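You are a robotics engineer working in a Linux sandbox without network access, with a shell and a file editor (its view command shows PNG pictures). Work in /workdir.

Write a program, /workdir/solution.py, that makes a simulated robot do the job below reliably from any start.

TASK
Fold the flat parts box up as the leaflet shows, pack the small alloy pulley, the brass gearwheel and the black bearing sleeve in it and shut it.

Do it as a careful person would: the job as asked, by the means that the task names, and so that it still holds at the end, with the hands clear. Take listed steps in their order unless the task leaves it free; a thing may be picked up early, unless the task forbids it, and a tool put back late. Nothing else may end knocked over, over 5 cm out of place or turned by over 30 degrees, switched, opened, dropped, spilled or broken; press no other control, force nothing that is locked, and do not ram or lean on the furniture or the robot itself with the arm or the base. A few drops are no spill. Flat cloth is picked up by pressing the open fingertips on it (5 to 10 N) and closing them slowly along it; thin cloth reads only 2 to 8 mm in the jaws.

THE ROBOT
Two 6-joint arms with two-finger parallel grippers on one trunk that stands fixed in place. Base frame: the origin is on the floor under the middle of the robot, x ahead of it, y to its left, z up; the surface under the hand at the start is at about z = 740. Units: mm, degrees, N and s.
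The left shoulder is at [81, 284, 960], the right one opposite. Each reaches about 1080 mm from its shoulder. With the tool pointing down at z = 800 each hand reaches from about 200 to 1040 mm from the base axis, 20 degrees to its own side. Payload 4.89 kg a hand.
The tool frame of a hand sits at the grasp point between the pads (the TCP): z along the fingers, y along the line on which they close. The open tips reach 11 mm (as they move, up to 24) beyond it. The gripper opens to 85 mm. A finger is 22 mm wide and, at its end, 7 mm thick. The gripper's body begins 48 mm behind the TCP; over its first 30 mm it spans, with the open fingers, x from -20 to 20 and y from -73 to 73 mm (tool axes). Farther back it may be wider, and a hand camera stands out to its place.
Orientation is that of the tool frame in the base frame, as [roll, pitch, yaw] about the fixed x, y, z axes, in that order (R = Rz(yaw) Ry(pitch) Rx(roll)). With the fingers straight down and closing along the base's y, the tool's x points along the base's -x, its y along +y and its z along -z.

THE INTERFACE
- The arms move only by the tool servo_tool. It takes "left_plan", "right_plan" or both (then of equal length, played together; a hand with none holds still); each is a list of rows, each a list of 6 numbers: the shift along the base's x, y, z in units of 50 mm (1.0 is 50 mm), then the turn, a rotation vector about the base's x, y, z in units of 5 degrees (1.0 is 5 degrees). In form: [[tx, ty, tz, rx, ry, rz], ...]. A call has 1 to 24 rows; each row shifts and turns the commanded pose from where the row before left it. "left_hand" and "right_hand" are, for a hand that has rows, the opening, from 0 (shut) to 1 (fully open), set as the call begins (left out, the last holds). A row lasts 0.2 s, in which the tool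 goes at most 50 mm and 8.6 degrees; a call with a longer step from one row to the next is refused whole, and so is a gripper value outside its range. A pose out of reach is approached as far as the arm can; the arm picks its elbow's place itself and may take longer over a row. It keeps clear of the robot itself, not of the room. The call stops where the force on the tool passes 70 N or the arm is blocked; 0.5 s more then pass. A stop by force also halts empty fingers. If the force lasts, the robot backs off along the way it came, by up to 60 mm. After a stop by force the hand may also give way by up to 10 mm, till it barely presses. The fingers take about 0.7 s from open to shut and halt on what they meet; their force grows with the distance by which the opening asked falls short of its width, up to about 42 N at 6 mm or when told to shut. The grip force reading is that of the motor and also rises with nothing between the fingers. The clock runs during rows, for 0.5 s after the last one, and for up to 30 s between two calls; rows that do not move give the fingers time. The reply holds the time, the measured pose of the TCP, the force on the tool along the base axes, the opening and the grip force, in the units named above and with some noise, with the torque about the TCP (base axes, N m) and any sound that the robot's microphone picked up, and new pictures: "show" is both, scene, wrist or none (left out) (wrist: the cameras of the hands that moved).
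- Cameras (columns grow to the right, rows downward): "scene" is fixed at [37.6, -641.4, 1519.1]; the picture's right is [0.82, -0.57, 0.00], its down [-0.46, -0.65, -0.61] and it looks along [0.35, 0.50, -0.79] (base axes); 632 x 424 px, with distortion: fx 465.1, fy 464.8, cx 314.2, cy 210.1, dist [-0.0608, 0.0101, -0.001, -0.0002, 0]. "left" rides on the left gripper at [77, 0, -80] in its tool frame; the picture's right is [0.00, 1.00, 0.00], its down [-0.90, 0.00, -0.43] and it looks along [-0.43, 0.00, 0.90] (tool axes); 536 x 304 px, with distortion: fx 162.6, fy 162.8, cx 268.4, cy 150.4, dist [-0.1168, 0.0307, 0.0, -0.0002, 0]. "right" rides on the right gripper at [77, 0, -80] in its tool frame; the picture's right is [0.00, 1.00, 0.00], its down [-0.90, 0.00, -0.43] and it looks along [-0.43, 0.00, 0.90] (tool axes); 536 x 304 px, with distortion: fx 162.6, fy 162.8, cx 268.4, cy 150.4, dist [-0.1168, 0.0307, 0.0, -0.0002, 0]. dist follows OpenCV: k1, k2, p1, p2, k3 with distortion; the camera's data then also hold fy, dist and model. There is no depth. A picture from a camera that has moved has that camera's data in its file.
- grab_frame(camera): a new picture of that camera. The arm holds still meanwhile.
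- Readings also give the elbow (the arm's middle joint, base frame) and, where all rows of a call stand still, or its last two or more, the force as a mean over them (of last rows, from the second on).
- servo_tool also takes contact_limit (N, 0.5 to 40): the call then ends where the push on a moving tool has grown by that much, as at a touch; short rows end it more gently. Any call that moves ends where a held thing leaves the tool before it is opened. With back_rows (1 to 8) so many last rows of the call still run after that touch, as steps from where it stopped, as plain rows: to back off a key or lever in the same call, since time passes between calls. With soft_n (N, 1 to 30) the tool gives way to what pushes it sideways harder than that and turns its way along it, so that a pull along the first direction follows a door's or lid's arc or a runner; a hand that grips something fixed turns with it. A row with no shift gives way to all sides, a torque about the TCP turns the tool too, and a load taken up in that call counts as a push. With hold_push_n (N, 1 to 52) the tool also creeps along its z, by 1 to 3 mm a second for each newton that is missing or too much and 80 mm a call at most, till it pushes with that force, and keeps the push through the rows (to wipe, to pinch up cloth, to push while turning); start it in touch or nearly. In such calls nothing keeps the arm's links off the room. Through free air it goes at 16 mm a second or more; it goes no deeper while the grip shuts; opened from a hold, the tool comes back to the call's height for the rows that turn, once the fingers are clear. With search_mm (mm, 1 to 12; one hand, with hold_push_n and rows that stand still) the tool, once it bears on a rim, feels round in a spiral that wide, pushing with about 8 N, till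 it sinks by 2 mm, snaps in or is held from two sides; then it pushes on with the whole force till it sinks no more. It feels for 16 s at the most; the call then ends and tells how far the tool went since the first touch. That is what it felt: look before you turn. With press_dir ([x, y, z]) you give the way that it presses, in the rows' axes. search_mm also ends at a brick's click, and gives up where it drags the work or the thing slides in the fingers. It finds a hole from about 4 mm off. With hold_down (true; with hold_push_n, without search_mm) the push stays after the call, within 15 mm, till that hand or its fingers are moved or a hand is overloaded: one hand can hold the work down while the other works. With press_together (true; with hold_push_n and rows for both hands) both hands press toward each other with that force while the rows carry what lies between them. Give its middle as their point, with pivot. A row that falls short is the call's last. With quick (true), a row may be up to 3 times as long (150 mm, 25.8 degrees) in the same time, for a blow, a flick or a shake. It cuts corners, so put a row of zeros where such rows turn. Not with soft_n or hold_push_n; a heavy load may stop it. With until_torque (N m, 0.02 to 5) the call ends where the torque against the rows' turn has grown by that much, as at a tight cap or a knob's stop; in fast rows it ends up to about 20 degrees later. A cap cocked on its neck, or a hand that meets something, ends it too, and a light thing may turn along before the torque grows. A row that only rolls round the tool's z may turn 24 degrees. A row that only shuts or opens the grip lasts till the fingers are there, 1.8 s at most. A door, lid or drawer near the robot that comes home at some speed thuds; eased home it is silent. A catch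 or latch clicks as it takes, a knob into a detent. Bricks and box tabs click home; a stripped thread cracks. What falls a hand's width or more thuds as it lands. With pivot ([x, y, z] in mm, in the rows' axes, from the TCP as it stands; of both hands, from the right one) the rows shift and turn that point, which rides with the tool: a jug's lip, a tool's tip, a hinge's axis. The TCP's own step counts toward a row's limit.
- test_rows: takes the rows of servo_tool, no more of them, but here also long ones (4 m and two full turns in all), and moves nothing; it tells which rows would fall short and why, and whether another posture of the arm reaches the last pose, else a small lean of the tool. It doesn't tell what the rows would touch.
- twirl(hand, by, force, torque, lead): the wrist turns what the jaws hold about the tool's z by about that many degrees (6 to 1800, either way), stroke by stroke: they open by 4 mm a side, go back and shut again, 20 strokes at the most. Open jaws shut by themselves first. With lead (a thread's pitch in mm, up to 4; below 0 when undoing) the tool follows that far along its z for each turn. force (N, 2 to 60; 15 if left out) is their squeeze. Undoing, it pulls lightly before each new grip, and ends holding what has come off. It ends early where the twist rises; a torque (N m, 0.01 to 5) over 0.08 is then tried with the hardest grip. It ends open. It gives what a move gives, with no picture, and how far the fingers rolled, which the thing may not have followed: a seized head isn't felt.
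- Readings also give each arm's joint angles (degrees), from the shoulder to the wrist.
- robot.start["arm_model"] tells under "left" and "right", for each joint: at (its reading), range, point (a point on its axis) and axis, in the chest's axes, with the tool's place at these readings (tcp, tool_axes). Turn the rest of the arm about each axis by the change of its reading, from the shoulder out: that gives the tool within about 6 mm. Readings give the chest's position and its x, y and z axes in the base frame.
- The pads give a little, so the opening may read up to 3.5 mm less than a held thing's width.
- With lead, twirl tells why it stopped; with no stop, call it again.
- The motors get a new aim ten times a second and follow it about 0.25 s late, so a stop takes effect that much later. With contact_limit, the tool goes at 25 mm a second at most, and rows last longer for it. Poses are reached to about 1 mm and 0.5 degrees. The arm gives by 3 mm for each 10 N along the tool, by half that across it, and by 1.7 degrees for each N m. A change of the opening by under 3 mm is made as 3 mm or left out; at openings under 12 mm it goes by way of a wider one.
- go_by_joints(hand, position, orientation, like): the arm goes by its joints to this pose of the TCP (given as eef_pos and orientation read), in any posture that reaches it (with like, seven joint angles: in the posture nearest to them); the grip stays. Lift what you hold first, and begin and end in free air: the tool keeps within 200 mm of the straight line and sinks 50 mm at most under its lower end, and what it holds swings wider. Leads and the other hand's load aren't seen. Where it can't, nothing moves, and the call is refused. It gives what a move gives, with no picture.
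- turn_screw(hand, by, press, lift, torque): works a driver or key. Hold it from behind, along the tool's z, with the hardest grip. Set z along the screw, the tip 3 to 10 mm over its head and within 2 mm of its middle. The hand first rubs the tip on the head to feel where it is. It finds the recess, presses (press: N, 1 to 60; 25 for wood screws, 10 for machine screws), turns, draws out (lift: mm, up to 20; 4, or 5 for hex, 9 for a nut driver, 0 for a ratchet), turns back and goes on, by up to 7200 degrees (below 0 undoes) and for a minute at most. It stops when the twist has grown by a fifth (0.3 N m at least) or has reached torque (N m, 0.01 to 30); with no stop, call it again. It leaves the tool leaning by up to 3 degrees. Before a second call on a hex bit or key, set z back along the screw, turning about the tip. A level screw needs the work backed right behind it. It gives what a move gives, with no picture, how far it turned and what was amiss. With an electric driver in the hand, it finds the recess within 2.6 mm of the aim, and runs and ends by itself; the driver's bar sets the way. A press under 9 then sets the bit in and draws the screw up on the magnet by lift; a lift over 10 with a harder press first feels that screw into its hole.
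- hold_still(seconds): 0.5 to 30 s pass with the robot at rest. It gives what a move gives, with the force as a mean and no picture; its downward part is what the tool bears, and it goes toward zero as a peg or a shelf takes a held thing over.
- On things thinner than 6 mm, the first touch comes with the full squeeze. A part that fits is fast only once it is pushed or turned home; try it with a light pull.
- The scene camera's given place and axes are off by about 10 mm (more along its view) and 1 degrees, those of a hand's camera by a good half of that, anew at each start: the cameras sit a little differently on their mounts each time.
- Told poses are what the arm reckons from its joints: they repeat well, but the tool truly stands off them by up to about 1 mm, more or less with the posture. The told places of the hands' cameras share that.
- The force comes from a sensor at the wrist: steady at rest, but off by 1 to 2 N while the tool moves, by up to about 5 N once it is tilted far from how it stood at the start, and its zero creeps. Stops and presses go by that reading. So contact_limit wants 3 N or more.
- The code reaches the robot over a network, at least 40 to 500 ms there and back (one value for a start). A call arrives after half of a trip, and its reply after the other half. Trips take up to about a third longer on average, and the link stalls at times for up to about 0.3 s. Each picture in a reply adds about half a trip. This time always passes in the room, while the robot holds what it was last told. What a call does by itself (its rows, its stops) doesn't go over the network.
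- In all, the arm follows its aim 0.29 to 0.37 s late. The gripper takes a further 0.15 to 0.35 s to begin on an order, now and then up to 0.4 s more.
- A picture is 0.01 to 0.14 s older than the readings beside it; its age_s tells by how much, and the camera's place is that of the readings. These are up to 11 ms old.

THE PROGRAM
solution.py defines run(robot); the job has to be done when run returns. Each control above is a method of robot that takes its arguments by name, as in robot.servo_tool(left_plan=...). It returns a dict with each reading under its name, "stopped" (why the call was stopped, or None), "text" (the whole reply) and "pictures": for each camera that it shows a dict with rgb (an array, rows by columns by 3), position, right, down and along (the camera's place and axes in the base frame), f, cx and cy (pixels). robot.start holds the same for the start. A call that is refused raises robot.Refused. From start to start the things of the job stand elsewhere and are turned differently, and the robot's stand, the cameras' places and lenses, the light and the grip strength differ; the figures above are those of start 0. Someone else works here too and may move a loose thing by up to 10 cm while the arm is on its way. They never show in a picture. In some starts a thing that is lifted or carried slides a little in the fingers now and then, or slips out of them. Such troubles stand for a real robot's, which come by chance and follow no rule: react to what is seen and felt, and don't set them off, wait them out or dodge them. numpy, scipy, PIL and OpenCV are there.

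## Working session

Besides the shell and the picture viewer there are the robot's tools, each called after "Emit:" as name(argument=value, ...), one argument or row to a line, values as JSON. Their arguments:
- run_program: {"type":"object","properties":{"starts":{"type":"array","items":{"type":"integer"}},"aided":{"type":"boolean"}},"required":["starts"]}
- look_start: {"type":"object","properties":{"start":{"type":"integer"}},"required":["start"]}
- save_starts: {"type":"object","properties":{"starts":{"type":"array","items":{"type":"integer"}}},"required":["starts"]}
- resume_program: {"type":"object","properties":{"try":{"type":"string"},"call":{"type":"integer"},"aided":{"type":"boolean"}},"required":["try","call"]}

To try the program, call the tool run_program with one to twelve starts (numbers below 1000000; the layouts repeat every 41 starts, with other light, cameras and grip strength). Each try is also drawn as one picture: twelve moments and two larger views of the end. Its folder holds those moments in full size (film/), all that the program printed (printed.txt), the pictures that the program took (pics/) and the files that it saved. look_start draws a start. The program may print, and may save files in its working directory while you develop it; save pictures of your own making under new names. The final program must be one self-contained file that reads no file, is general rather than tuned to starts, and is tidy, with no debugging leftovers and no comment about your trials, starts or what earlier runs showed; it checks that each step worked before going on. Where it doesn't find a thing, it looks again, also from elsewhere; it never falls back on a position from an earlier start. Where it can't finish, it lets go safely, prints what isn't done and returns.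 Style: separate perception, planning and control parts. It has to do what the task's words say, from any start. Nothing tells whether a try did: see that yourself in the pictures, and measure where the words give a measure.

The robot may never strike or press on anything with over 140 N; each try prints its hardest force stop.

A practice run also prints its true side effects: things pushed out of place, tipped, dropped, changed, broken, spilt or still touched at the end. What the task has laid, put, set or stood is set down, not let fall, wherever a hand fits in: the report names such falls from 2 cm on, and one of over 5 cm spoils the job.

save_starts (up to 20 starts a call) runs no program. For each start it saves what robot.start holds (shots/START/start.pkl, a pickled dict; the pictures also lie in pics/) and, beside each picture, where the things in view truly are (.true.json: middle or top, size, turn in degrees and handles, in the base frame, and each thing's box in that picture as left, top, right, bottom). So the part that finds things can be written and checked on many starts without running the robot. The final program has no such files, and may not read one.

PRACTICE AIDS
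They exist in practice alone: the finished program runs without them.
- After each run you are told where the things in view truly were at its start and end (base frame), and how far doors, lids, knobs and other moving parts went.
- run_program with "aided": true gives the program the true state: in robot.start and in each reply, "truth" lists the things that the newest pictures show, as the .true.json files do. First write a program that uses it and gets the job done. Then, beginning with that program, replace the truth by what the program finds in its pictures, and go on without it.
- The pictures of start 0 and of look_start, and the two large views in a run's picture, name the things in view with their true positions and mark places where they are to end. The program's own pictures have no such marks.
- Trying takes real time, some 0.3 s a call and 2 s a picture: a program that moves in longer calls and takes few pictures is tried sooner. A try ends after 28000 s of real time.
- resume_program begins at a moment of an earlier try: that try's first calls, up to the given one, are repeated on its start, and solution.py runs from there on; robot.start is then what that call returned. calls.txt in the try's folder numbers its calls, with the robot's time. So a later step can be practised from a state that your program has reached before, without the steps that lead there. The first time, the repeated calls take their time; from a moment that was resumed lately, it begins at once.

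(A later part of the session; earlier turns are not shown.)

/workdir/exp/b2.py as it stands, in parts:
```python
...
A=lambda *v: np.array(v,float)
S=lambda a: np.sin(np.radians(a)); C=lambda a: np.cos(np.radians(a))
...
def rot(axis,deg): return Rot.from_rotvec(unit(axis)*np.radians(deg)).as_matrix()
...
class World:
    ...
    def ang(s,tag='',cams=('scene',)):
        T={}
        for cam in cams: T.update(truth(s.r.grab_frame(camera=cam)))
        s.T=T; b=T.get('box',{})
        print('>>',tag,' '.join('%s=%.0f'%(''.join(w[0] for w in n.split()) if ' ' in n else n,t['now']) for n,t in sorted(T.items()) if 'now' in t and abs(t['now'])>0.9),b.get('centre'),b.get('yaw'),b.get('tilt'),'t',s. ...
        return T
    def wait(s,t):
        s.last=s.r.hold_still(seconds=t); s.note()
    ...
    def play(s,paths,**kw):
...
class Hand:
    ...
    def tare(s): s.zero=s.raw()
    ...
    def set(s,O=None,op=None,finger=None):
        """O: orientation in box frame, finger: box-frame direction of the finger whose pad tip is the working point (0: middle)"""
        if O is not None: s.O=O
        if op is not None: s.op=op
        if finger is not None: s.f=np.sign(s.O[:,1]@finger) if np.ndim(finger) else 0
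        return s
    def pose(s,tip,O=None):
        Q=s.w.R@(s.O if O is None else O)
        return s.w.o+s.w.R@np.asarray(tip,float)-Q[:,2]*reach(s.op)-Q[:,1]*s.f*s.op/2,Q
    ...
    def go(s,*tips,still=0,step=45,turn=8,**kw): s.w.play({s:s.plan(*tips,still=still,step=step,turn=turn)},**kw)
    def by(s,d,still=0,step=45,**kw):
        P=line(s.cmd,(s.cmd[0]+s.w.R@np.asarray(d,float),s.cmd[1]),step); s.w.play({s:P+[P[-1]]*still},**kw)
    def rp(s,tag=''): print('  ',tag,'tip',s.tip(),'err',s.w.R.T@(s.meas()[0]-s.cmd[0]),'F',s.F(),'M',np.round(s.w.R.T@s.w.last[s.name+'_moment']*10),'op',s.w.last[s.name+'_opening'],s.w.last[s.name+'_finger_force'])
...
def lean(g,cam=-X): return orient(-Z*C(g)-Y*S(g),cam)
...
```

```bash
cd /workdir && ls && cat exp/b2.py
```

```text
exp
kin.py
last.sh
lib.py
mont.py
pics
runs
shots
solution.py
start0
summ.py
t1.py
t2.py
t3.py
v
import numpy as np, cv2
from scipy.spatial.transform import Rotation as Rot
np.set_printoptions(precision=1,suppress=True,linewidth=200)
X,Y,Z=np.eye(3)
A=lambda *v: np.array(v,float)
S=lambda a: np.sin(np.radians(a)); C=lambda a: np.cos(np.radians(a))
def unit(v): v=np.asarray(v,float); return v/np.linalg.norm(v)
def rot(axis,deg): return Rot.from_rotvec(unit(axis)*np.radians(deg)).as_matrix()
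def orient(z,x):
    z=unit(z); x=unit(np.asarray(x,float)-z*np.dot(x,z)); return np.column_stack([x,np.cross(z,x),z])
def reach(op): return np.interp(op,[0,20,42.8,60,72,85.2],[24,23.8,22.2,19,15.8,11])
def truth(d): return {t['name'].replace('flat parts box ','').replace('flat parts box','box'):t for t in d['truth']}
class Quit(Exception): pass
def run(robot):
    w=World(robot)
    try: main(w,w.L,w.Rt)
    except Quit: w.ang('quit',('left','right'))
class World:
    def __init__(s,robot):
        s.r=robot; s.last=robot.start; s.L=Hand(s,'left'); s.Rt=Hand(s,'right'); s.T={}
    def frame(s,cams=('scene',)):
        T=truth(s.r.start) if s.r.start['time_s']==0 and s.last is s.r.start else s.ang('frame',cams)
        b=T['box']; a=np.radians(b['yaw']-180)
        for n in ('lid','inner wall'):
            if n in T and abs(T[n]['now'])<1 and abs(T.get('back wall' if n=='lid' else 'front wall',{'now':9})['now'])<1:
                v=(np.array(T[n]['centre'])-b['centre'])*(-1 if n=='lid' else 1); a=np.arctan2(v[1],v[0])-np.pi/2; break
        s.o=A(b['centre'][0],b['centre'][1],740); s.R=rot(Z,np.degrees(a))
    def ang(s,tag='',cams=('scene',)):
        T={}
        for cam in cams: T.update(truth(s.r.grab_frame(camera=cam)))
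        s.T=T; b=T.get('box',{})
        print('>>',tag,' '.join('%s=%.0f'%(''.join(w[0] for w in n.split()) if ' ' in n else n,t['now']) for n,t in sorted(T.items()) if 'now' in t and abs(t['now'])>0.9),b.get('centre'),b.get('yaw'),b.get('tilt'),'t',s.last['time_s'])
        return T
    def wait(s,t):
        s.last=s.r.hold_still(seconds=t); s.note()
    def note(s):
        extra=[l for l in s.last['text'].split('\n') if not l.startswith(('time_s','left_','right_','chest','left joints','right joints','pictures'))]
        if extra: print('TEXT',extra)
    def play(s,paths,**kw):
        n=max(len(p) for p in paths.values())
        paths={h:list(p)+[p[-1]]*(n-len(p)) for h,p in paths.items()}
        for i in range(0,n,24):
            a=dict(kw)
            for h,p in paths.items():
                a[h.name+'_plan']=h.rows(p[i:i+24]); a[h.name+'_hand']=min(1,h.op/85)
            s.last=s.r.servo_tool(**a)
            for h,p in paths.items(): h.cmd=p[i:i+24][-1]
            if s.last['stopped']:
                if 'as was asked' not in s.last['stopped']: print('STOP',s.last['stopped'])
                if 'its limit' in s.last['stopped']: raise Quit
                for h in paths: h.sync()
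                break
            s.note()
            for h in paths:
                if np.linalg.norm(h.meas()[0]-h.cmd[0])>40: print('SHORT',h.name,h.meas()[0],h.cmd[0]); raise Quit
def line(a,b,step=45,turn=8):
    (p,R),(q,Q)=a,b; v=Rot.from_matrix(Q@R.T).as_rotvec()
    n=max(1,int(np.ceil(max(np.linalg.norm(q-p)/step,np.degrees(np.linalg.norm(v))/turn))))
    return [(p+(q-p)*k/n,Rot.from_rotvec(v*k/n).as_matrix()@R) for k in range(1,n+1)]
class Hand:
    def __init__(s,w,name):
        s.w=w; s.name=name; s.sync(); s.op=min(85,w.last[name+'_opening']); s.zero=np.zeros(3); s.O=None; s.f=0
        if s.op<6: s.op=0
    def meas(s): return np.array(s.w.last[s.name+'_eef_pos'],float),Rot.from_euler('xyz',s.w.last[s.name+'_orientation'],degrees=True).as_matrix()
    def sync(s): s.cmd=s.meas()
    def rows(s,poses):
        p,R=s.cmd; out=[]
        for q,Q in poses:
            out.append([float(x) for x in np.r_[(q-p)/50,np.degrees(Rot.from_matrix(Q@R.T).as_rotvec())/5]]); p,R=q,Q
        return out
    def raw(s): return np.array(s.w.last.get(s.name+'_mean force',s.w.last[s.name+'_ft_force']))
    def tare(s): s.zero=s.raw()
    def F(s): return s.w.R.T@(s.raw()-s.zero)
    def set(s,O=None,op=None,finger=None):
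        """O: orientation in box frame, finger: box-frame direction of the finger whose pad tip is the working point (0: middle)"""
        if O is not None: s.O=O
        if op is not None: s.op=op
        if finger is not None: s.f=np.sign(s.O[:,1]@finger) if np.ndim(finger) else 0
        return s
    def pose(s,tip,O=None):
        Q=s.w.R@(s.O if O is None else O)
        return s.w.o+s.w.R@np.asarray(tip,float)-Q[:,2]*reach(s.op)-Q[:,1]*s.f*s.op/2,Q
    def tip(s):
        p,Q=s.meas(); op=s.w.last[s.name+'_opening']; return s.w.R.T@(p+Q[:,2]*reach(op)+Q[:,1]*s.f*op/2-s.w.o)
    def plan(s,*tips,still=0,step=45,turn=8):
        P=[]; cur=s.cmd
        for t in tips:
            q=s.pose(*t) if len(t)==2 else s.pose(t); P+=line(cur,q,step,turn); cur=q
        return P+[cur]*still
    def go(s,*tips,still=0,step=45,turn=8,**kw): s.w.play({s:s.plan(*tips,still=still,step=step,turn=turn)},**kw)
    def by(s,d,still=0,step=45,**kw):
        P=line(s.cmd,(s.cmd[0]+s.w.R@np.asarray(d,float),s.cmd[1]),step); s.w.play({s:P+[P[-1]]*still},**kw)
    def rp(s,tag=''): print('  ',tag,'tip',s.tip(),'err',s.w.R.T@(s.meas()[0]-s.cmd[0]),'F',s.F(),'M',np.round(s.w.R.T@s.w.last[s.name+'_moment']*10),'op',s.w.last[s.name+'_opening'],s.w.last[s.name+'_finger_force'])
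    def press(s,f):
        s.tare(); s.by((0,0,-20),step=3,contact_limit=3); s.by((0,0,-f/2.9*0.5),still=3)
        for k in range(7):
            e=s.F()-A(0,0,f)
            if np.linalg.norm(e[:2])<2 and abs(e[2])<3: break
            s.by((e[0]/5,e[1]/5,np.clip(e[2]/2.8,-5,5)),still=3)
        s.rp('press%d'%k)
def edge_lift(h,O,e,L,cam,N,top,op=85,gap=8):
    """O hinge point, e outward direction, L panel length"""
    h.set(orient(-Z*C(3)-e*S(3),cam),op,e)
    P=lambda r,z: O+e*r+Z*z
    h.go(P(L+gap,75),P(L+gap,6),still=3); h.sync(); h.tare()
    h.go(P(L+gap,-2.2),step=3,still=3); z0=-2.2+max(0,h.F()[2]-1.2)/3; h.rp('table')
    h.go(P(L+gap,z0),P(L-4,z0),step=2,still=3); h.rp('edge'); r0=(h.tip()-O)@e
    r=r0-N/2.9; h.go(P(r,z0),still=3); h.rp('load')
    h.go(*[P(r*C(a),z0+(r+2)*S(a)) for a in np.linspace(0,top,14)[1:]],still=8); h.rp('top')
    return P,r0
def side(w,h,sx):
    e=X*sx
    P,r0=edge_lift(h,A(91.5*sx,45,0),e,53.5,Y,16,50)
    tips=[P(52*C(a)+1.5*S(a),max(3,1.5+53.5*S(a)-16)) for a in np.arange(20,91,10)]+[P(38*C(a)+1.5*S(a),1.5+38*S(a)-1.5*C(a)) for a in np.linspace(98,150,7)]
    h.go(P(62,42),P(62,3),*tips,still=3); h.rp('over'); w.wait(3)
    h.go(*tips[::-1][:9:2],P(35,40),P(35,90))
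def ear(w,h,sx,sy,top=135):
    h.set(orient(-Z,Y*sy),0,0)
    def tip(a,r=40,z=14):
        d=A(-sx*S(a),sy*C(a),0); m=A(sx*C(a),sy*S(a),0)
        return A(91.5*sx,83*sy,z)+d*r+m*(1.5+11*abs(m[1])+7*abs(m[0]))
    h.go(tip(0,z=90)+X*sx*25,still=2); h.go(tip(0)+X*sx*25,*[tip(a) for a in np.linspace(0,top,12)],still=10); h.rp('ear')
    h.go(*[tip(a) for a in np.linspace(top,60,6)],tip(60,z=90))
def lean(g,cam=-X): return orient(-Z*C(g)-Y*S(g),cam)
def side(w,h,sx):
    e=X*sx
    P0,r0=edge_lift(h,A(91.5*sx,25,0),e,53.5,Y,18,50)
    d=r0-53.5
    P=lambda r,z: P0(r,z)+Y*15
    h.go(P0(62+d,44)); h.set(lean(10,Y),0,0); h.go(P(68+d,40),still=3)
    def T(a,r=42):
        if a<=90: return P(d+53.5*C(a)+1.5*S(a)+4.5,max(5,1.5+53.5*S(a)-12))
        return P(d+r*C(a)+1.5*S(a)+4.5,3.4+r*S(a)-1.5*C(a))
    h.go(P(66+d,5),*[T(a) for a in list(range(20,141,12))+[148,156,163]],still=2); h.rp('over'); w.wait(5)
    h.go(*[T(a) for a in range(150,69,-20)],P(25,90))
def ear(w,h,sx,sy,top=144):
    h.set(orient(-Z,Y*sy),0,0)
    def tip(a,r=42,z=13,g=15):
        d=A(-sx*S(a),sy*C(a),0); m=A(sx*C(a),sy*S(a),0)
        return A(91.5*sx,83*sy,z)+d*r+m*(1.5+11*abs(m[1])+5*abs(m[0])),orient(-Z*C(g)-m*S(g),Y*sy)
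    p,O=tip(0); p=p+X*sx*38
    h.go((p+Z*80,O),(p,O),*[tip(a) for a in np.linspace(0,top,12)],still=2); h.rp('ear'); w.ang('ear',(h.name,)); w.wait(2)
    h.go(*[tip(a) for a in np.linspace(top,60,5)[1:]],tip(60,z=90))
LX=lambda g: orient((-S(g),0,-C(g)),-X)
def flap(w,h,O,e,L,cam,top=163,r=None,hold=5,N=18,shift=0):
    r=L-11.5 if r is None else r
    P0,r0=edge_lift(h,O,e,L,cam,N,50); d=r0-L
    P=lambda r,z: P0(r,z)+shift
    h.go(P0(L+8.5+d,L-9)); h.set(orient(-Z*C(10)+Y*S(10),cam),0,0); h.go(P(L+14.5+d,40),still=3)
    k=4.5 if abs(e[0])>0.5 else 4.5
    def T(a):
        if a<=90: return P(d+L*C(a)+1.5*S(a)+k,max(5,1.5+L*S(a)-12))
        return P(d+r*C(a)+1.5*S(a)+k,3.4+r*S(a)-1.5*C(a))
    h.go(P(L+12.5+d,5),*[T(a) for a in np.linspace(20,top,15)],still=2); h.rp('over'); w.wait(hold); w.ang('over',(h.name,))
    h.go(*[T(a) for a in np.linspace(top,55,6)[1:]],P(L-10,90))
def back_ear(w,h,sx,top=150,hold=2):
    h.set(orient((0,S(10),-C(10)),-Y),0,0)
    def tip(a,r=42,z=20):
        d=A(-sx*S(a),-C(a),0); m=A(sx*C(a),-S(a),0)
        return A(91.5*sx,-83,z)+d*r+m*(1.5+5*abs(m[1])+11*abs(m[0])*0+7*abs(m[0]))+m*6*abs(m[1])
    p=tip(-55)
    h.go(p+Z*80,p,*[tip(a) for a in np.linspace(-40,top,14)],still=2); h.rp('ear'); w.ang('ear',(h.name,)); w.wait(hold)
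    h.go(*[tip(a) for a in np.linspace(top,70,5)[1:]],tip(70,z=95))
HB=A(0,-86.6,1.5)
def tipped(th,p=A(0,83.3,25),O=LX(0),dz=0): T=rot(X,th); return HB+T@(p-HB)+Z*dz,T@O
def pack(w,L,parts):
    for (x,y,d),to,cam in zip(parts,((-40,-28),(40,-28),(0,30)),(-X,-X,Y)):
        p=w.R.T@(A(x,y,740)-w.o); L.set(orient(-Z,cam),75,0)
        L.go(p+Z*120,p+Z*10,still=2); L.tare(); L.set(op=d-7); L.go(p+Z*3,still=5)
        L.go(p+Z*100,A(*to,100),still=4); L.rp('carry'); L.go(A(*to,20),A(*to,5.5),step=20,still=3); L.rp('down')
        L.set(op=d+10); L.by((0,0,0),still=3); L.by((0,0,110))
def packing(w,L):
    for n,d,to,cam in (('small alloy pulley',52,(-40,-28),-X),('brass gearwheel',47,(40,-28),-X),('black bearing sleeve',44,(0,30),Y)):
      for k in range(4):
        L.set(orient(-Z,cam),75,0); L.go((150,280,160),still=2); L.sync(); T=truth(w.r.grab_frame(camera='left'))
        p=w.R.T@(A(*T[n]['centre'][:2],740)-w.o); p[2]=T[n]['foot_top_z'][0]-740
        L.go(p+Z*100,p+Z*10,still=2); L.tare(); L.set(op=0); L.by((0,0,0),still=5)
        L.op=d; t=L.plan(p+Z*66,A(*to,66),A(*to,14),step=25)+[L.pose(A(*to,6))]*3; L.op=0; w.play({L:t}); L.rp('down')
        if w.last['stopped']: L.by((0,0,80)); continue
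        L.set(op=d+10); L.by((0,0,0),still=3); L.by((0,0,110)); break
```

```bash
cd /workdir && cat exp/f2.py && echo ------- && cat exp/f5.py && echo ------ && cat exp/g1.py && echo ------- && cat exp/g8.py && cat last.sh && cat lib.py
```

```text
def main(w,L,R):
    w.frame(); h=L
    R.set(orient((0,S(35),-C(35)),-Y),0,0); L.set(orient(-Z,Y),85,0)
    w.play({R:R.plan((0,-15,150),(0,-15,18),still=3),L:L.plan((-100,150,200))}); R.press(47)
    for sx in (-1,1): side(w,L,sx); w.ang('side',('left',))
    for sx in (1,-1): ear(w,L,sx,1)
    L.set(orient(-Z,-X),85,0); L.go((0,160,120)); w.ang('ears',('left',)); w.wait(0.5)
    P,r0=edge_lift(L,A(0,142.5,0),Y,54.5,-X,17,62)
    h.go(P(64,52)); h.set(lean(0),0,0); h.go(P(72,40),still=3); 
    Q=lambda y,z: A(0,y,z)
    h.go(Q(208,5),Q(195,8),Q(180,24),Q(165,44),Q(141,62),Q(122,74),Q(95,81),Q(84,81),Q(75,79),step=10,still=10); h.rp(); w.ang('wall up',('left',))
    for y,z in ((69,69),(65,58),(64,48),(66,40),(70,34)):
        h.go(Q(y,z),step=8,still=2); h.rp((y,z)); w.ang('',('left',))
        if h.F()[2]>20: break
    w.wait(3)
    h.go(Q(58,50),Q(66,78),Q(90,115),step=20); w.ang('released',('left',)); w.wait(0.5)
-------
def main(w,L,R):
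    w.frame(); h=L; h.tare()
    Q=lambda y,z: A(0,y,z)
    h.set(lean(45),85,Y)
    h.go(Q(175,100),Q(150,45),Q(130,27),still=2); h.sync(); h.tare()
    h.go(*[Q(86.6+36*C(a)+1.5*S(a),1.5+36*S(a)-1.5*C(a)) for a in (45,55,65,75,82,87)],still=2); h.rp('up'); w.ang('up',('left',))
    for g,z,op in ((38,35,43),(25,33,35),(12,30,27),(0,26,18),(0,22,12)):
        h.set(lean(g),op); h.go(Q(89.3,z),turn=4,step=6,still=2); h.rp(op); w.ang('',('left',))
    w.wait(0.5)
    h.set(op=7,finger=0); h.go(Q(83.3,20),still=3); h.rp(); w.ang('',('left',))
    h.set(op=0); h.go(Q(83.3,20),still=3); h.rp(); w.ang('',('left',))
    w.wait(0.5)
    h.go(Q(83.3,15),step=1,still=3); h.rp(); w.ang('',('left',))
    h.set(op=40); h.go(Q(83.3,20),still=4); h.go(Q(83.3,110)); h.rp(); w.ang('',('left',))
    w.wait(0.5)
------
def main(w,L,R):
    w.o=A(459,-270,740); w.R=rot(Z,15)
    L.set(orient((0,-S(28),-C(28)),Y),0,0); L.go((0,-225,130),(0,-225,18),still=3); L.press(45)
    w.wait(0.5)
    for sx in (-1,1): flap(w,R,A(87*sx,-262,0),X*sx,44,-Y,168,shift=-Y*8); w.ang('wing',('right',)); L.rp('holder')
    w.wait(0.5)
-------
def main(w,L,R):
    w.o=A(459,-270,740); w.R=rot(Z,15); R.sync()
    flap(w,R,A(0,-302.8,0),-Y,44,-X,120,shift=0); w.ang('tuck',('right',)); 
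    R.go((0,-380,130))
    L.set(orient((0,-S(28),-C(28)),Y),0,0); L.by((0,0,32)); L.by((0,0,100),still=2); L.sync(); L.set(LX(0),40); L.go((0,330,200))
    R.set(LX(0),40,0); R.go((0,-330,130),(0,83.3,130),(0,83.3,25),still=2); R.tare(); R.set(op=0); R.go((0,83.3,25),still=4)
    R.go(*[tipped(t,dz=-2) for t in range(0,91,5)],still=2); w.wait(4)
    R.go(*[tipped(t) for t in range(85,-1,-5)],still=2)
    R.set(op=40); R.by((0,0,0),still=3); R.by((0,0,200)); R.go((0,-300,330)); 
    L.set(LX(0),85,0); L.go((0,100,200)); w.frame(('left','right')); packing(w,L); w.frame(('left','right'))
    R.set(lean(-75),0,0); s=120
    a1=lambda a,r=53+s,k=4: A(0,-86.6-r*C(a)-k*S(a),1.5+r*S(a)-k*C(a))
    a2=lambda l,k=3: (A(0,-86.6+s*S(l)-k*C(l),54.5+s*C(l)+k*S(l)),lean(-75+l*0.4))
    L.set(lean(65),0,0); L.go((0,200,200),(0,140,140),still=2); L.sync(); L.tare()
    R.go((0,-380,200),(0,-340,90),a1(24),still=2); R.sync(); R.tare()
    R.go(*[a1(a) for a in range(30,91,6)],*[a2(l) for l in range(10,56,5)],still=2); R.rp('55'); w.ang('55',('right','left')); w.wait(0.5)
#!/bin/bash
d=$(ls -d /workdir/runs/* | sort | tail -${1:-1} | head -1); echo $d; grep -v "^STOP stopped in row [0-9]* (.* hand): the force on the tool changed" $d/printed.txt
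import numpy as np, cv2, json, pickle
def project(cam,P):
    P=np.asarray(P,float); d=P-np.asarray(cam['position'])
    z=d@np.asarray(cam['along']); x=d@np.asarray(cam['right'])/z; y=d@np.asarray(cam['down'])/z
    k1,k2,p1,p2,k3=cam['dist']; r2=x*x+y*y; g=1+k1*r2+k2*r2*r2+k3*r2**3
    xd=x*g+2*p1*x*y+p2*(r2+2*x*x); yd=y*g+p1*(r2+2*y*y)+2*p2*x*y
    u=cam['f']*xd+cam['cx']; v=cam['fy']*yd+cam['cy']
    u=np.where(z>1,u,-1e4); 
    return np.stack([u,v],-1)
def rectify(cam,o,ex,ey,xr,yr,s=1.0,rgb=None):
    xs=np.arange(xr[0],xr[1],1/s); ys=np.arange(yr[0],yr[1],1/s)
    X,Y=np.meshgrid(xs,ys); P=np.asarray(o)+X[...,None]*np.asarray(ex)+Y[...,None]*np.asarray(ey)
    uv=project(cam,P).astype(np.float32)
    return cv2.remap(cam['rgb'] if rgb is None else rgb,uv[...,0],uv[...,1],cv2.INTER_CUBIC)
def start(s): return pickle.load(open(f'/workdir/shots/{s}/start.pkl','rb'))
def things(s):
    th={}
    for c in ['scene','left','right']:
        for t in json.load(open(f'/workdir/shots/{s}/pics/000_{c}.true.json'))['things']: th[t['name']]=t
    return th
def loadpic(path):
    c=json.load(open(path.replace('.png','.json'))); c['rgb']=cv2.imread(path)[...,::-1].copy(); return c
def save(p,rgb): cv2.imwrite(p,np.ascontiguousarray(rgb[...,::-1]))
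```

```bash
cd /workdir && ls v runs runs/045_start1 runs/045_start1/film && tail -5 runs/045_start1/calls.txt && ./last.sh | tail -20
```

```text
runs:
004_start2
005_start2
006_start2
007_start2
008_start2
009_start2
010_start2
011_start2
012_start2
013_start2
014_start2
015_start2
016_start2
017_start1
018_start1
019_start1
020_start1
021_start1
022_start1
023_start1
024_start1
025_start1
026_start1
027_start1
028_start1
029_start1
030_start1
031_start1
032_start1
033_start1
034_start1
035_start1
036_start1
037_start1
038_start1
039_start1
040_start1
041_start1
042_start1
043_start1
044_start1
045_start1

runs/045_start1:
calls.txt
film
film.png
pics
printed.txt
solution.py

runs/045_start1/film:
00_330s.png
01_347s.png
02_347s.png
03_366s.png
04_388s.png
05_388s.png
06_410s.png
07_410s.png
08_435s.png
09_458s.png
10_458s.png
11_476s.png

v:
a.png
b.png
m.png
sc0.png
sc12.png
sc18.png
sc6.png
226 468.8 s servo_tool
227 474.2 s servo_tool
228 474.5 s grab_frame
229 474.8 s grab_frame
230 476.1 s hold_still
/workdir/runs/045_start1
   table tip [   0.2 -354.8   -0.7] err [0.3 0.1 1.2] F [-1.   0.6  2.9] M [-1.  0. -0.] op 85.1 0.7
   edge tip [  -0.2 -346.2    0. ] err [-0.  -3.2  1.3] F [-1.8 -9.4  0.2] M [ 0.  0. -0.] op 85.1 1.3
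   load tip [  -0.2 -346.3    0.1] err [ 0.  -5.8  1.1] F [ -3.  -15.9   0.5] M [-0.  0. -1.] op 85.5 1.4
   top tip [  -0.1 -330.8   32.5] err [ 0.1 -3.6  3.2] F [ -2.2 -10.    6.4] M [-3.  0. -1.] op 85.5 1.0
   over tip [   0.5 -291.7   32.4] err [0.5 0.2 0.2] F [ 0.4 -2.7  0.7] M [1. 0. 0.] op 0.0 22.4
>> over iw=95 llw=96 ls=89 lf=118 rbe=85 rfe=90 rlw=97 rs=89 wt=84 [458.0, -269.0, 742.0] -165.0 0 t 360.5
>> tuck iw=95 llw=96 ls=89 lf=69 rbe=85 rfe=90 rlw=97 rs=89 wt=84 [458.0, -269.0, 742.0] -165.0 0 t 363.1
>> frame bw=34 fw=90 iw=98 lbe=88 llw=95 ls=89 lf=68 rbe=84 rfe=90 rlw=97 rs=89 wt=81 [457.0, -270.0, 741.0] -165.0 0 t 401.6
   down tip [-38.6 -28.3   6.8] err [ 1.3 -0.4  0.9] F [-0.8  0.7  2.4] M [-0.  1.  0.] op 51.5 28.2
   down tip [ 39.8 -28.5   6.4] err [-0.2 -0.6  0.3] F [-0.5  0.2 -0.2] M [-0.  1.  0.] op 47.5 27.4
   down tip [ 0.  29.7  6.2] err [ 0.1 -0.3  0.2] F [-0.6  0.2 -0.5] M [0. 0. 0.] op 43.9 27.8
>> frame bw=34 fw=90 iw=98 lbe=87 ls=89 lid=-1 lf=68 rbe=84 rlw=97 rs=89 wt=81 [457.0, -270.0, 741.0] -165.0 0 t 459.0
   55 tip [ -0.4   9.3 126.2] err [-0.4 -0.7  0.3] F [ 0.3 -0.2  0.8] M [0. 0. 0.] op 0.0 19.0
>> 55 bw=90 fw=90 iw=98 llw=95 ls=89 lid=53 lf=68 rbe=90 rlw=97 rs=89 wt=81 [457.0, -269.0, 741.0] -165.0 0 t 474.2
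```

View /workdir/start0/pics/000_scene.png

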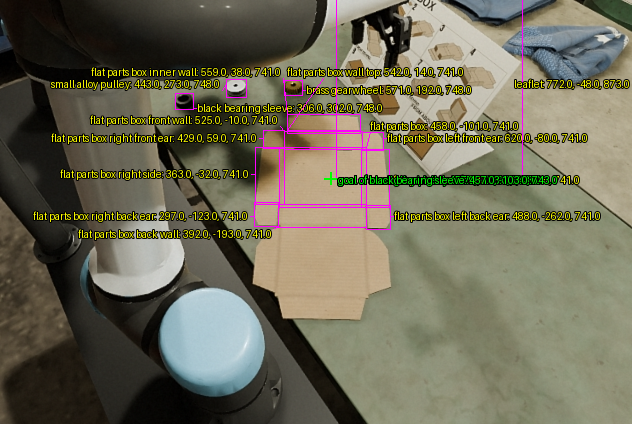

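```bash
cd /workdir && python3 -c "
from PIL import Image
for f in ['v/a.png','v/b.png','v/m.png','runs/045_start1/film.png']: print(f,Image.open(f).size)
"; cat summ.py; cat kin.py
```

```text
v/a.png (1800, 960)
v/b.png (1800, 608)
v/m.png (1536, 960)
runs/045_start1/film.png (1280, 1000)
import json,glob,pickle,sys,numpy as np
def things(s):
    th={}
    for c in ['scene','left','right']:
        for t in json.load(open(f'shots/{s}/pics/000_{c}.true.json'))['things']: th[t['name']]=t
    return th
if __name__=='__main__':
  for s in range(44):
    d=pickle.load(open(f'shots/{s}/start.pkl','rb'))
    th=things(s)
    th.setdefault('leaflet',{'centre':[0,0,0],'yaw':0}); b=th['flat parts box']; I=lambda v:[int(round(x)) for x in v]
    print(s,'box',I(b['centre']),I(b['size']),b['yaw'],'in',I(th.get('flat parts box inside',{}).get('size',[])), 'leaf',I(th['leaflet']['centre'][:2]),th['leaflet']['yaw'],[(n.split()[-1][0],I(t['centre'][:2]),I(t['size'][1:])) for n,t in th.items() if 'box' not in n and n!='leaflet'], I(d['chest position']), round(d['chest axes'][0][1],3))
import numpy as np, lib
from scipy.spatial.transform import Rotation as Rot
M=lib.start(1)['arm_model']; CH=np.array([0,0,960.])
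J=[0,1,3,4,5,6]
def frames(h,q):
    m=M[h]; R=np.eye(3); t=np.zeros(3); out=[]
    for j,a in zip(J,q):
        ax=np.array(m['axis'][j]); p=np.array(m['point'][j])+CH
        Q=Rot.from_rotvec(ax/np.linalg.norm(ax)*np.radians(a-m['at'][j])).as_matrix()
        out.append((R@p+t,R@ax))
        t=R@(p-Q@p)+t; R=R@Q
    return out,R@(np.array(m['tcp'])+CH)+t,R@np.array(m['tool_axes']).T
def home(h): return np.array([M[h]['at'][j] for j in J])
def ik(h,p,R,q=None):
    q=home(h) if q is None else np.array(q,float)
    for i in range(200):
        f,a,Q=frames(h,q); e=np.r_[(p-a)/300,Rot.from_matrix(R@Q.T).as_rotvec()]
        if np.linalg.norm(e)<1e-4: return q,True
        Jm=np.array([np.r_[np.cross(ax,a-o)/300,ax] for o,ax in f]).T
        d=np.linalg.solve(Jm.T@Jm+1e-4*np.eye(6),Jm.T@e); d*=min(1,0.2/np.abs(d).max()); q=q+np.degrees(d)
    return q,False
def inrange(h,q): return min(min(a-M[h]['range'][j][0],M[h]['range'][j][1]-a) for j,a in zip(J,q))
def caps(h,q,op=0):
    f,p,R=frames(h,q); P=[o for o,a in f]; x,y,z=R.T
    side=(P[1]-P[0]); side/=np.linalg.norm(side)
    up_end=P[2]+side*((P[1]-P[2])@side)
    wc=p-z*242; u=(wc-P[4])/np.linalg.norm(wc-P[4])
    w=45+op*0.2
    return {'base':(P[0]-[0,0,160],P[0],65),'shoulder':(P[0],P[1]+side*10,62),'upper':(P[1],up_end,52),'elbow':(up_end+side*10,P[2],62),'fore':(P[2],P[3],43),
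      'w1':(P[3],P[4]+side*12,43),'w2':(P[4],wc+u*12,43),'w3':(wc-z*12,p-z*142,42),'palm':(p-z*142,p-z*85,42),
      'link':(p-z*60-y*(w-15),p-z*60+y*(w-15),22),'f1':(p-z*45+y*(op/2+8),p+y*(op/2+3)+z*10,11),'f2':(p-z*45-y*(op/2+8),p-y*(op/2+3)+z*10,11),'cam':(p-z*90+x*77-y*8,p-z*90+x*77+y*8,26)}
def seg(a,b,c,d):
    t=np.linspace(0,1,25)[:,None]; P=a+(b-a)*t; v=d-c; s=np.clip((P-c)@v/(v@v+1e-9),0,1)[:,None]
    return np.linalg.norm(P-c-s*v,axis=1).min()
def gap(A,B):
    return min((seg(np.array(a[0]),a[1],np.array(b[0]),b[1])-a[2]-b[2],m,n) for m,a in A.items() for n,b in B.items())
def selfgap(A):
    return gap({k:A[k] for k in('palm','link','cam','w3','f1','f2')},{k:A[k] for k in('base','shoulder','upper','elbow','fore')})
```

View /workdir/v/a.png

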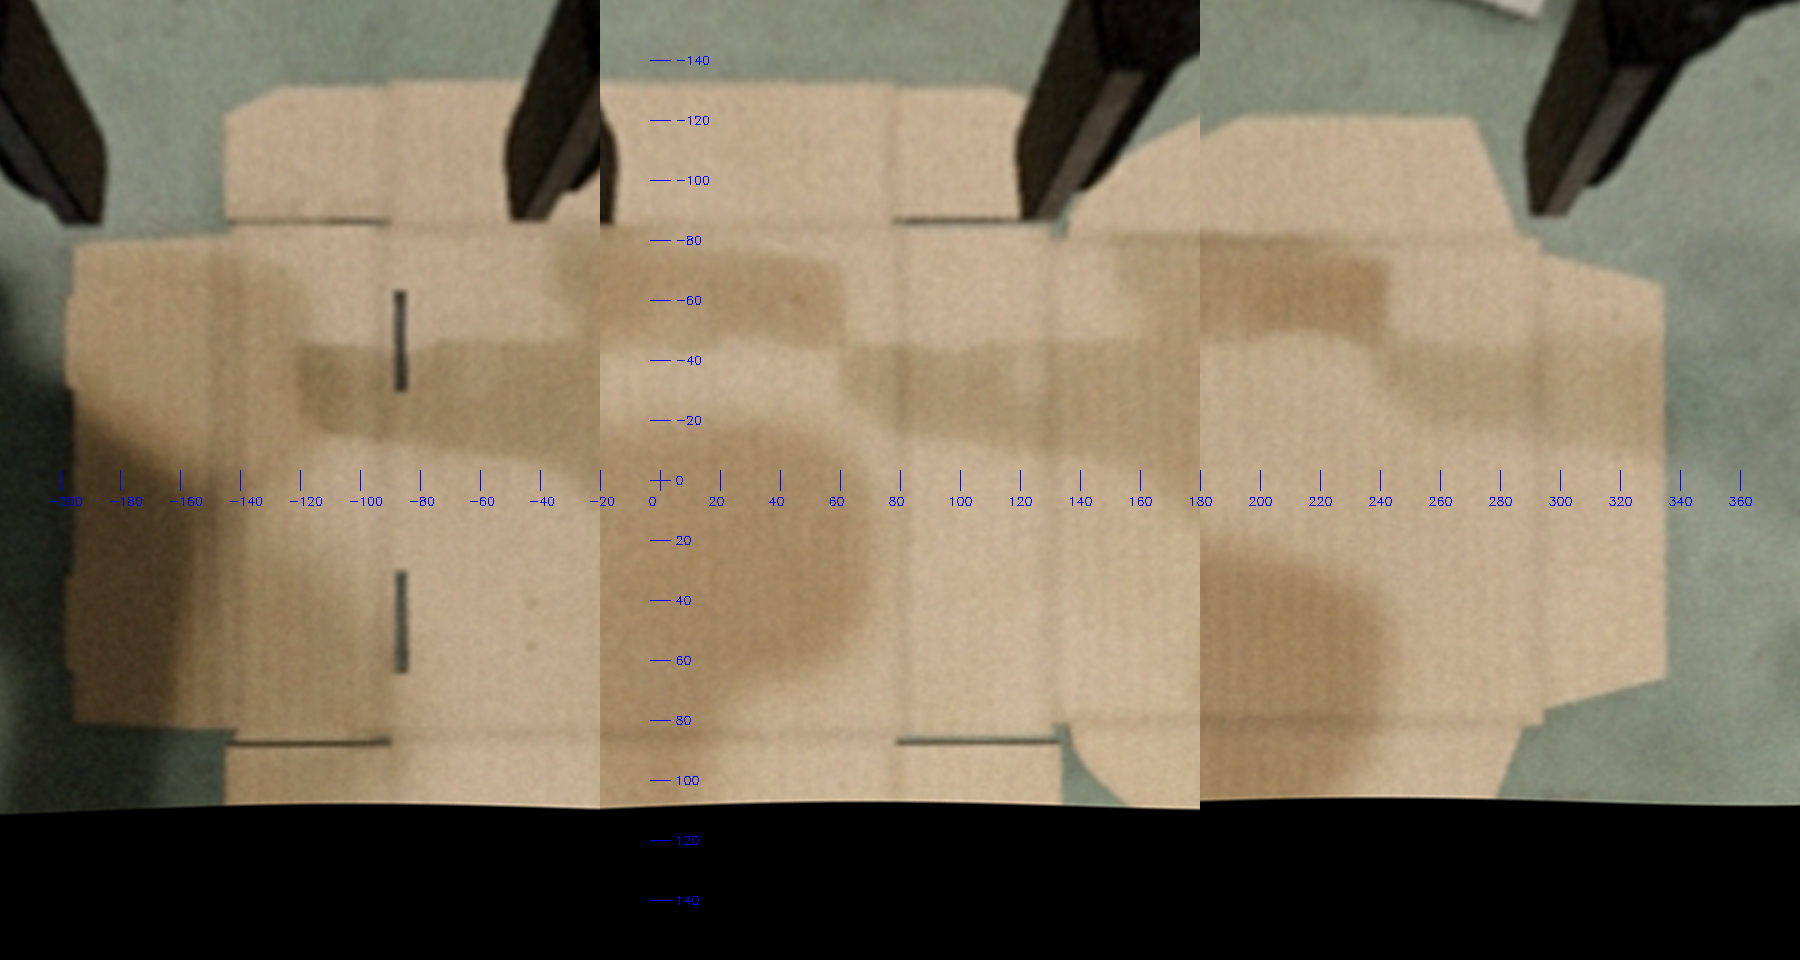

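View /workdir/runs/045_start1/film/11_476s.png

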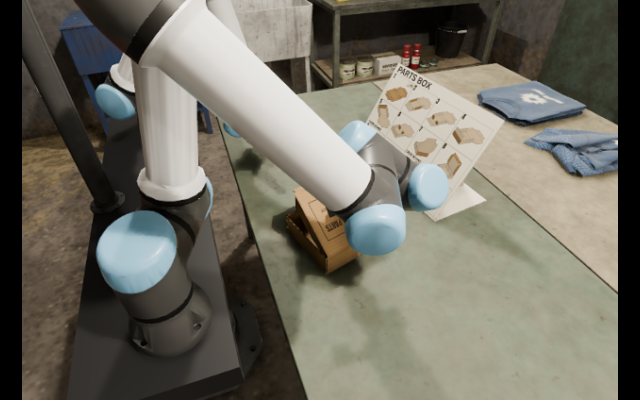

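```bash
cd /workdir && cat > exp/h1.py <<'EOF'
def main(w,L,R):
    w.o=A(457,-269,740); w.R=rot(Z,15); s=120
    a2=lambda l,k=3,s=120: (A(0,-86.6+s*S(l)-k*C(l),54.5+s*C(l)+k*S(l)),lean(-75+l*0.4))
    def tk(l,t,r=33,k=3): return A(0,-86.6+163.1*S(l)+r*S(l+t)-k*C(l+t),54.5+163.1*C(l)+r*C(l+t)+k*S(l+t))
    R.set(lean(-53),0,0); L.set(lean(65),0,0); L.tare(); R.tare()
    def both(seq,still=2):
        w.play({R:[R.pose(*a2(l)) for l,t,r in seq]+[R.pose(*a2(seq[-1][0]))]*still,L:[L.pose(tk(*q)) for q in seq]})
        R.rp('R'); L.rp('L'); w.ang(str(seq[-1]),('left',))
    R.go(a2(58),a2(62),a2(66),still=2)
    L.go(tk(66,68)+A(0,25,15),tk(66,68)+A(0,6,4),still=2); w.ang('near',('left',))
    both([(67,t,33) for t in (70,76,82,88,94,100,104)])
    both([(69,104,33),(71,104,33),(73,103,33),(75,102,30),(77,100,26),(79,98,20)])
    w.wait(0.5)
    L.by((0,40,25)); L.by((0,60,80)); R.rp('free'); w.ang('free',('left',))
    for l in (84,88,91,93):
        R.go(a2(l),step=5,still=3); R.rp(l); w.ang(l,('left',))
    w.wait(3)
    R.by((0,0,15),step=5,still=3); w.ang('rel',('left',)); R.by((0,-40,150)); w.wait(10); w.ang('end',('left','right'))
EOF
cat exp/b2.py exp/h1.py > solution.py
```

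```text
(no output)
```

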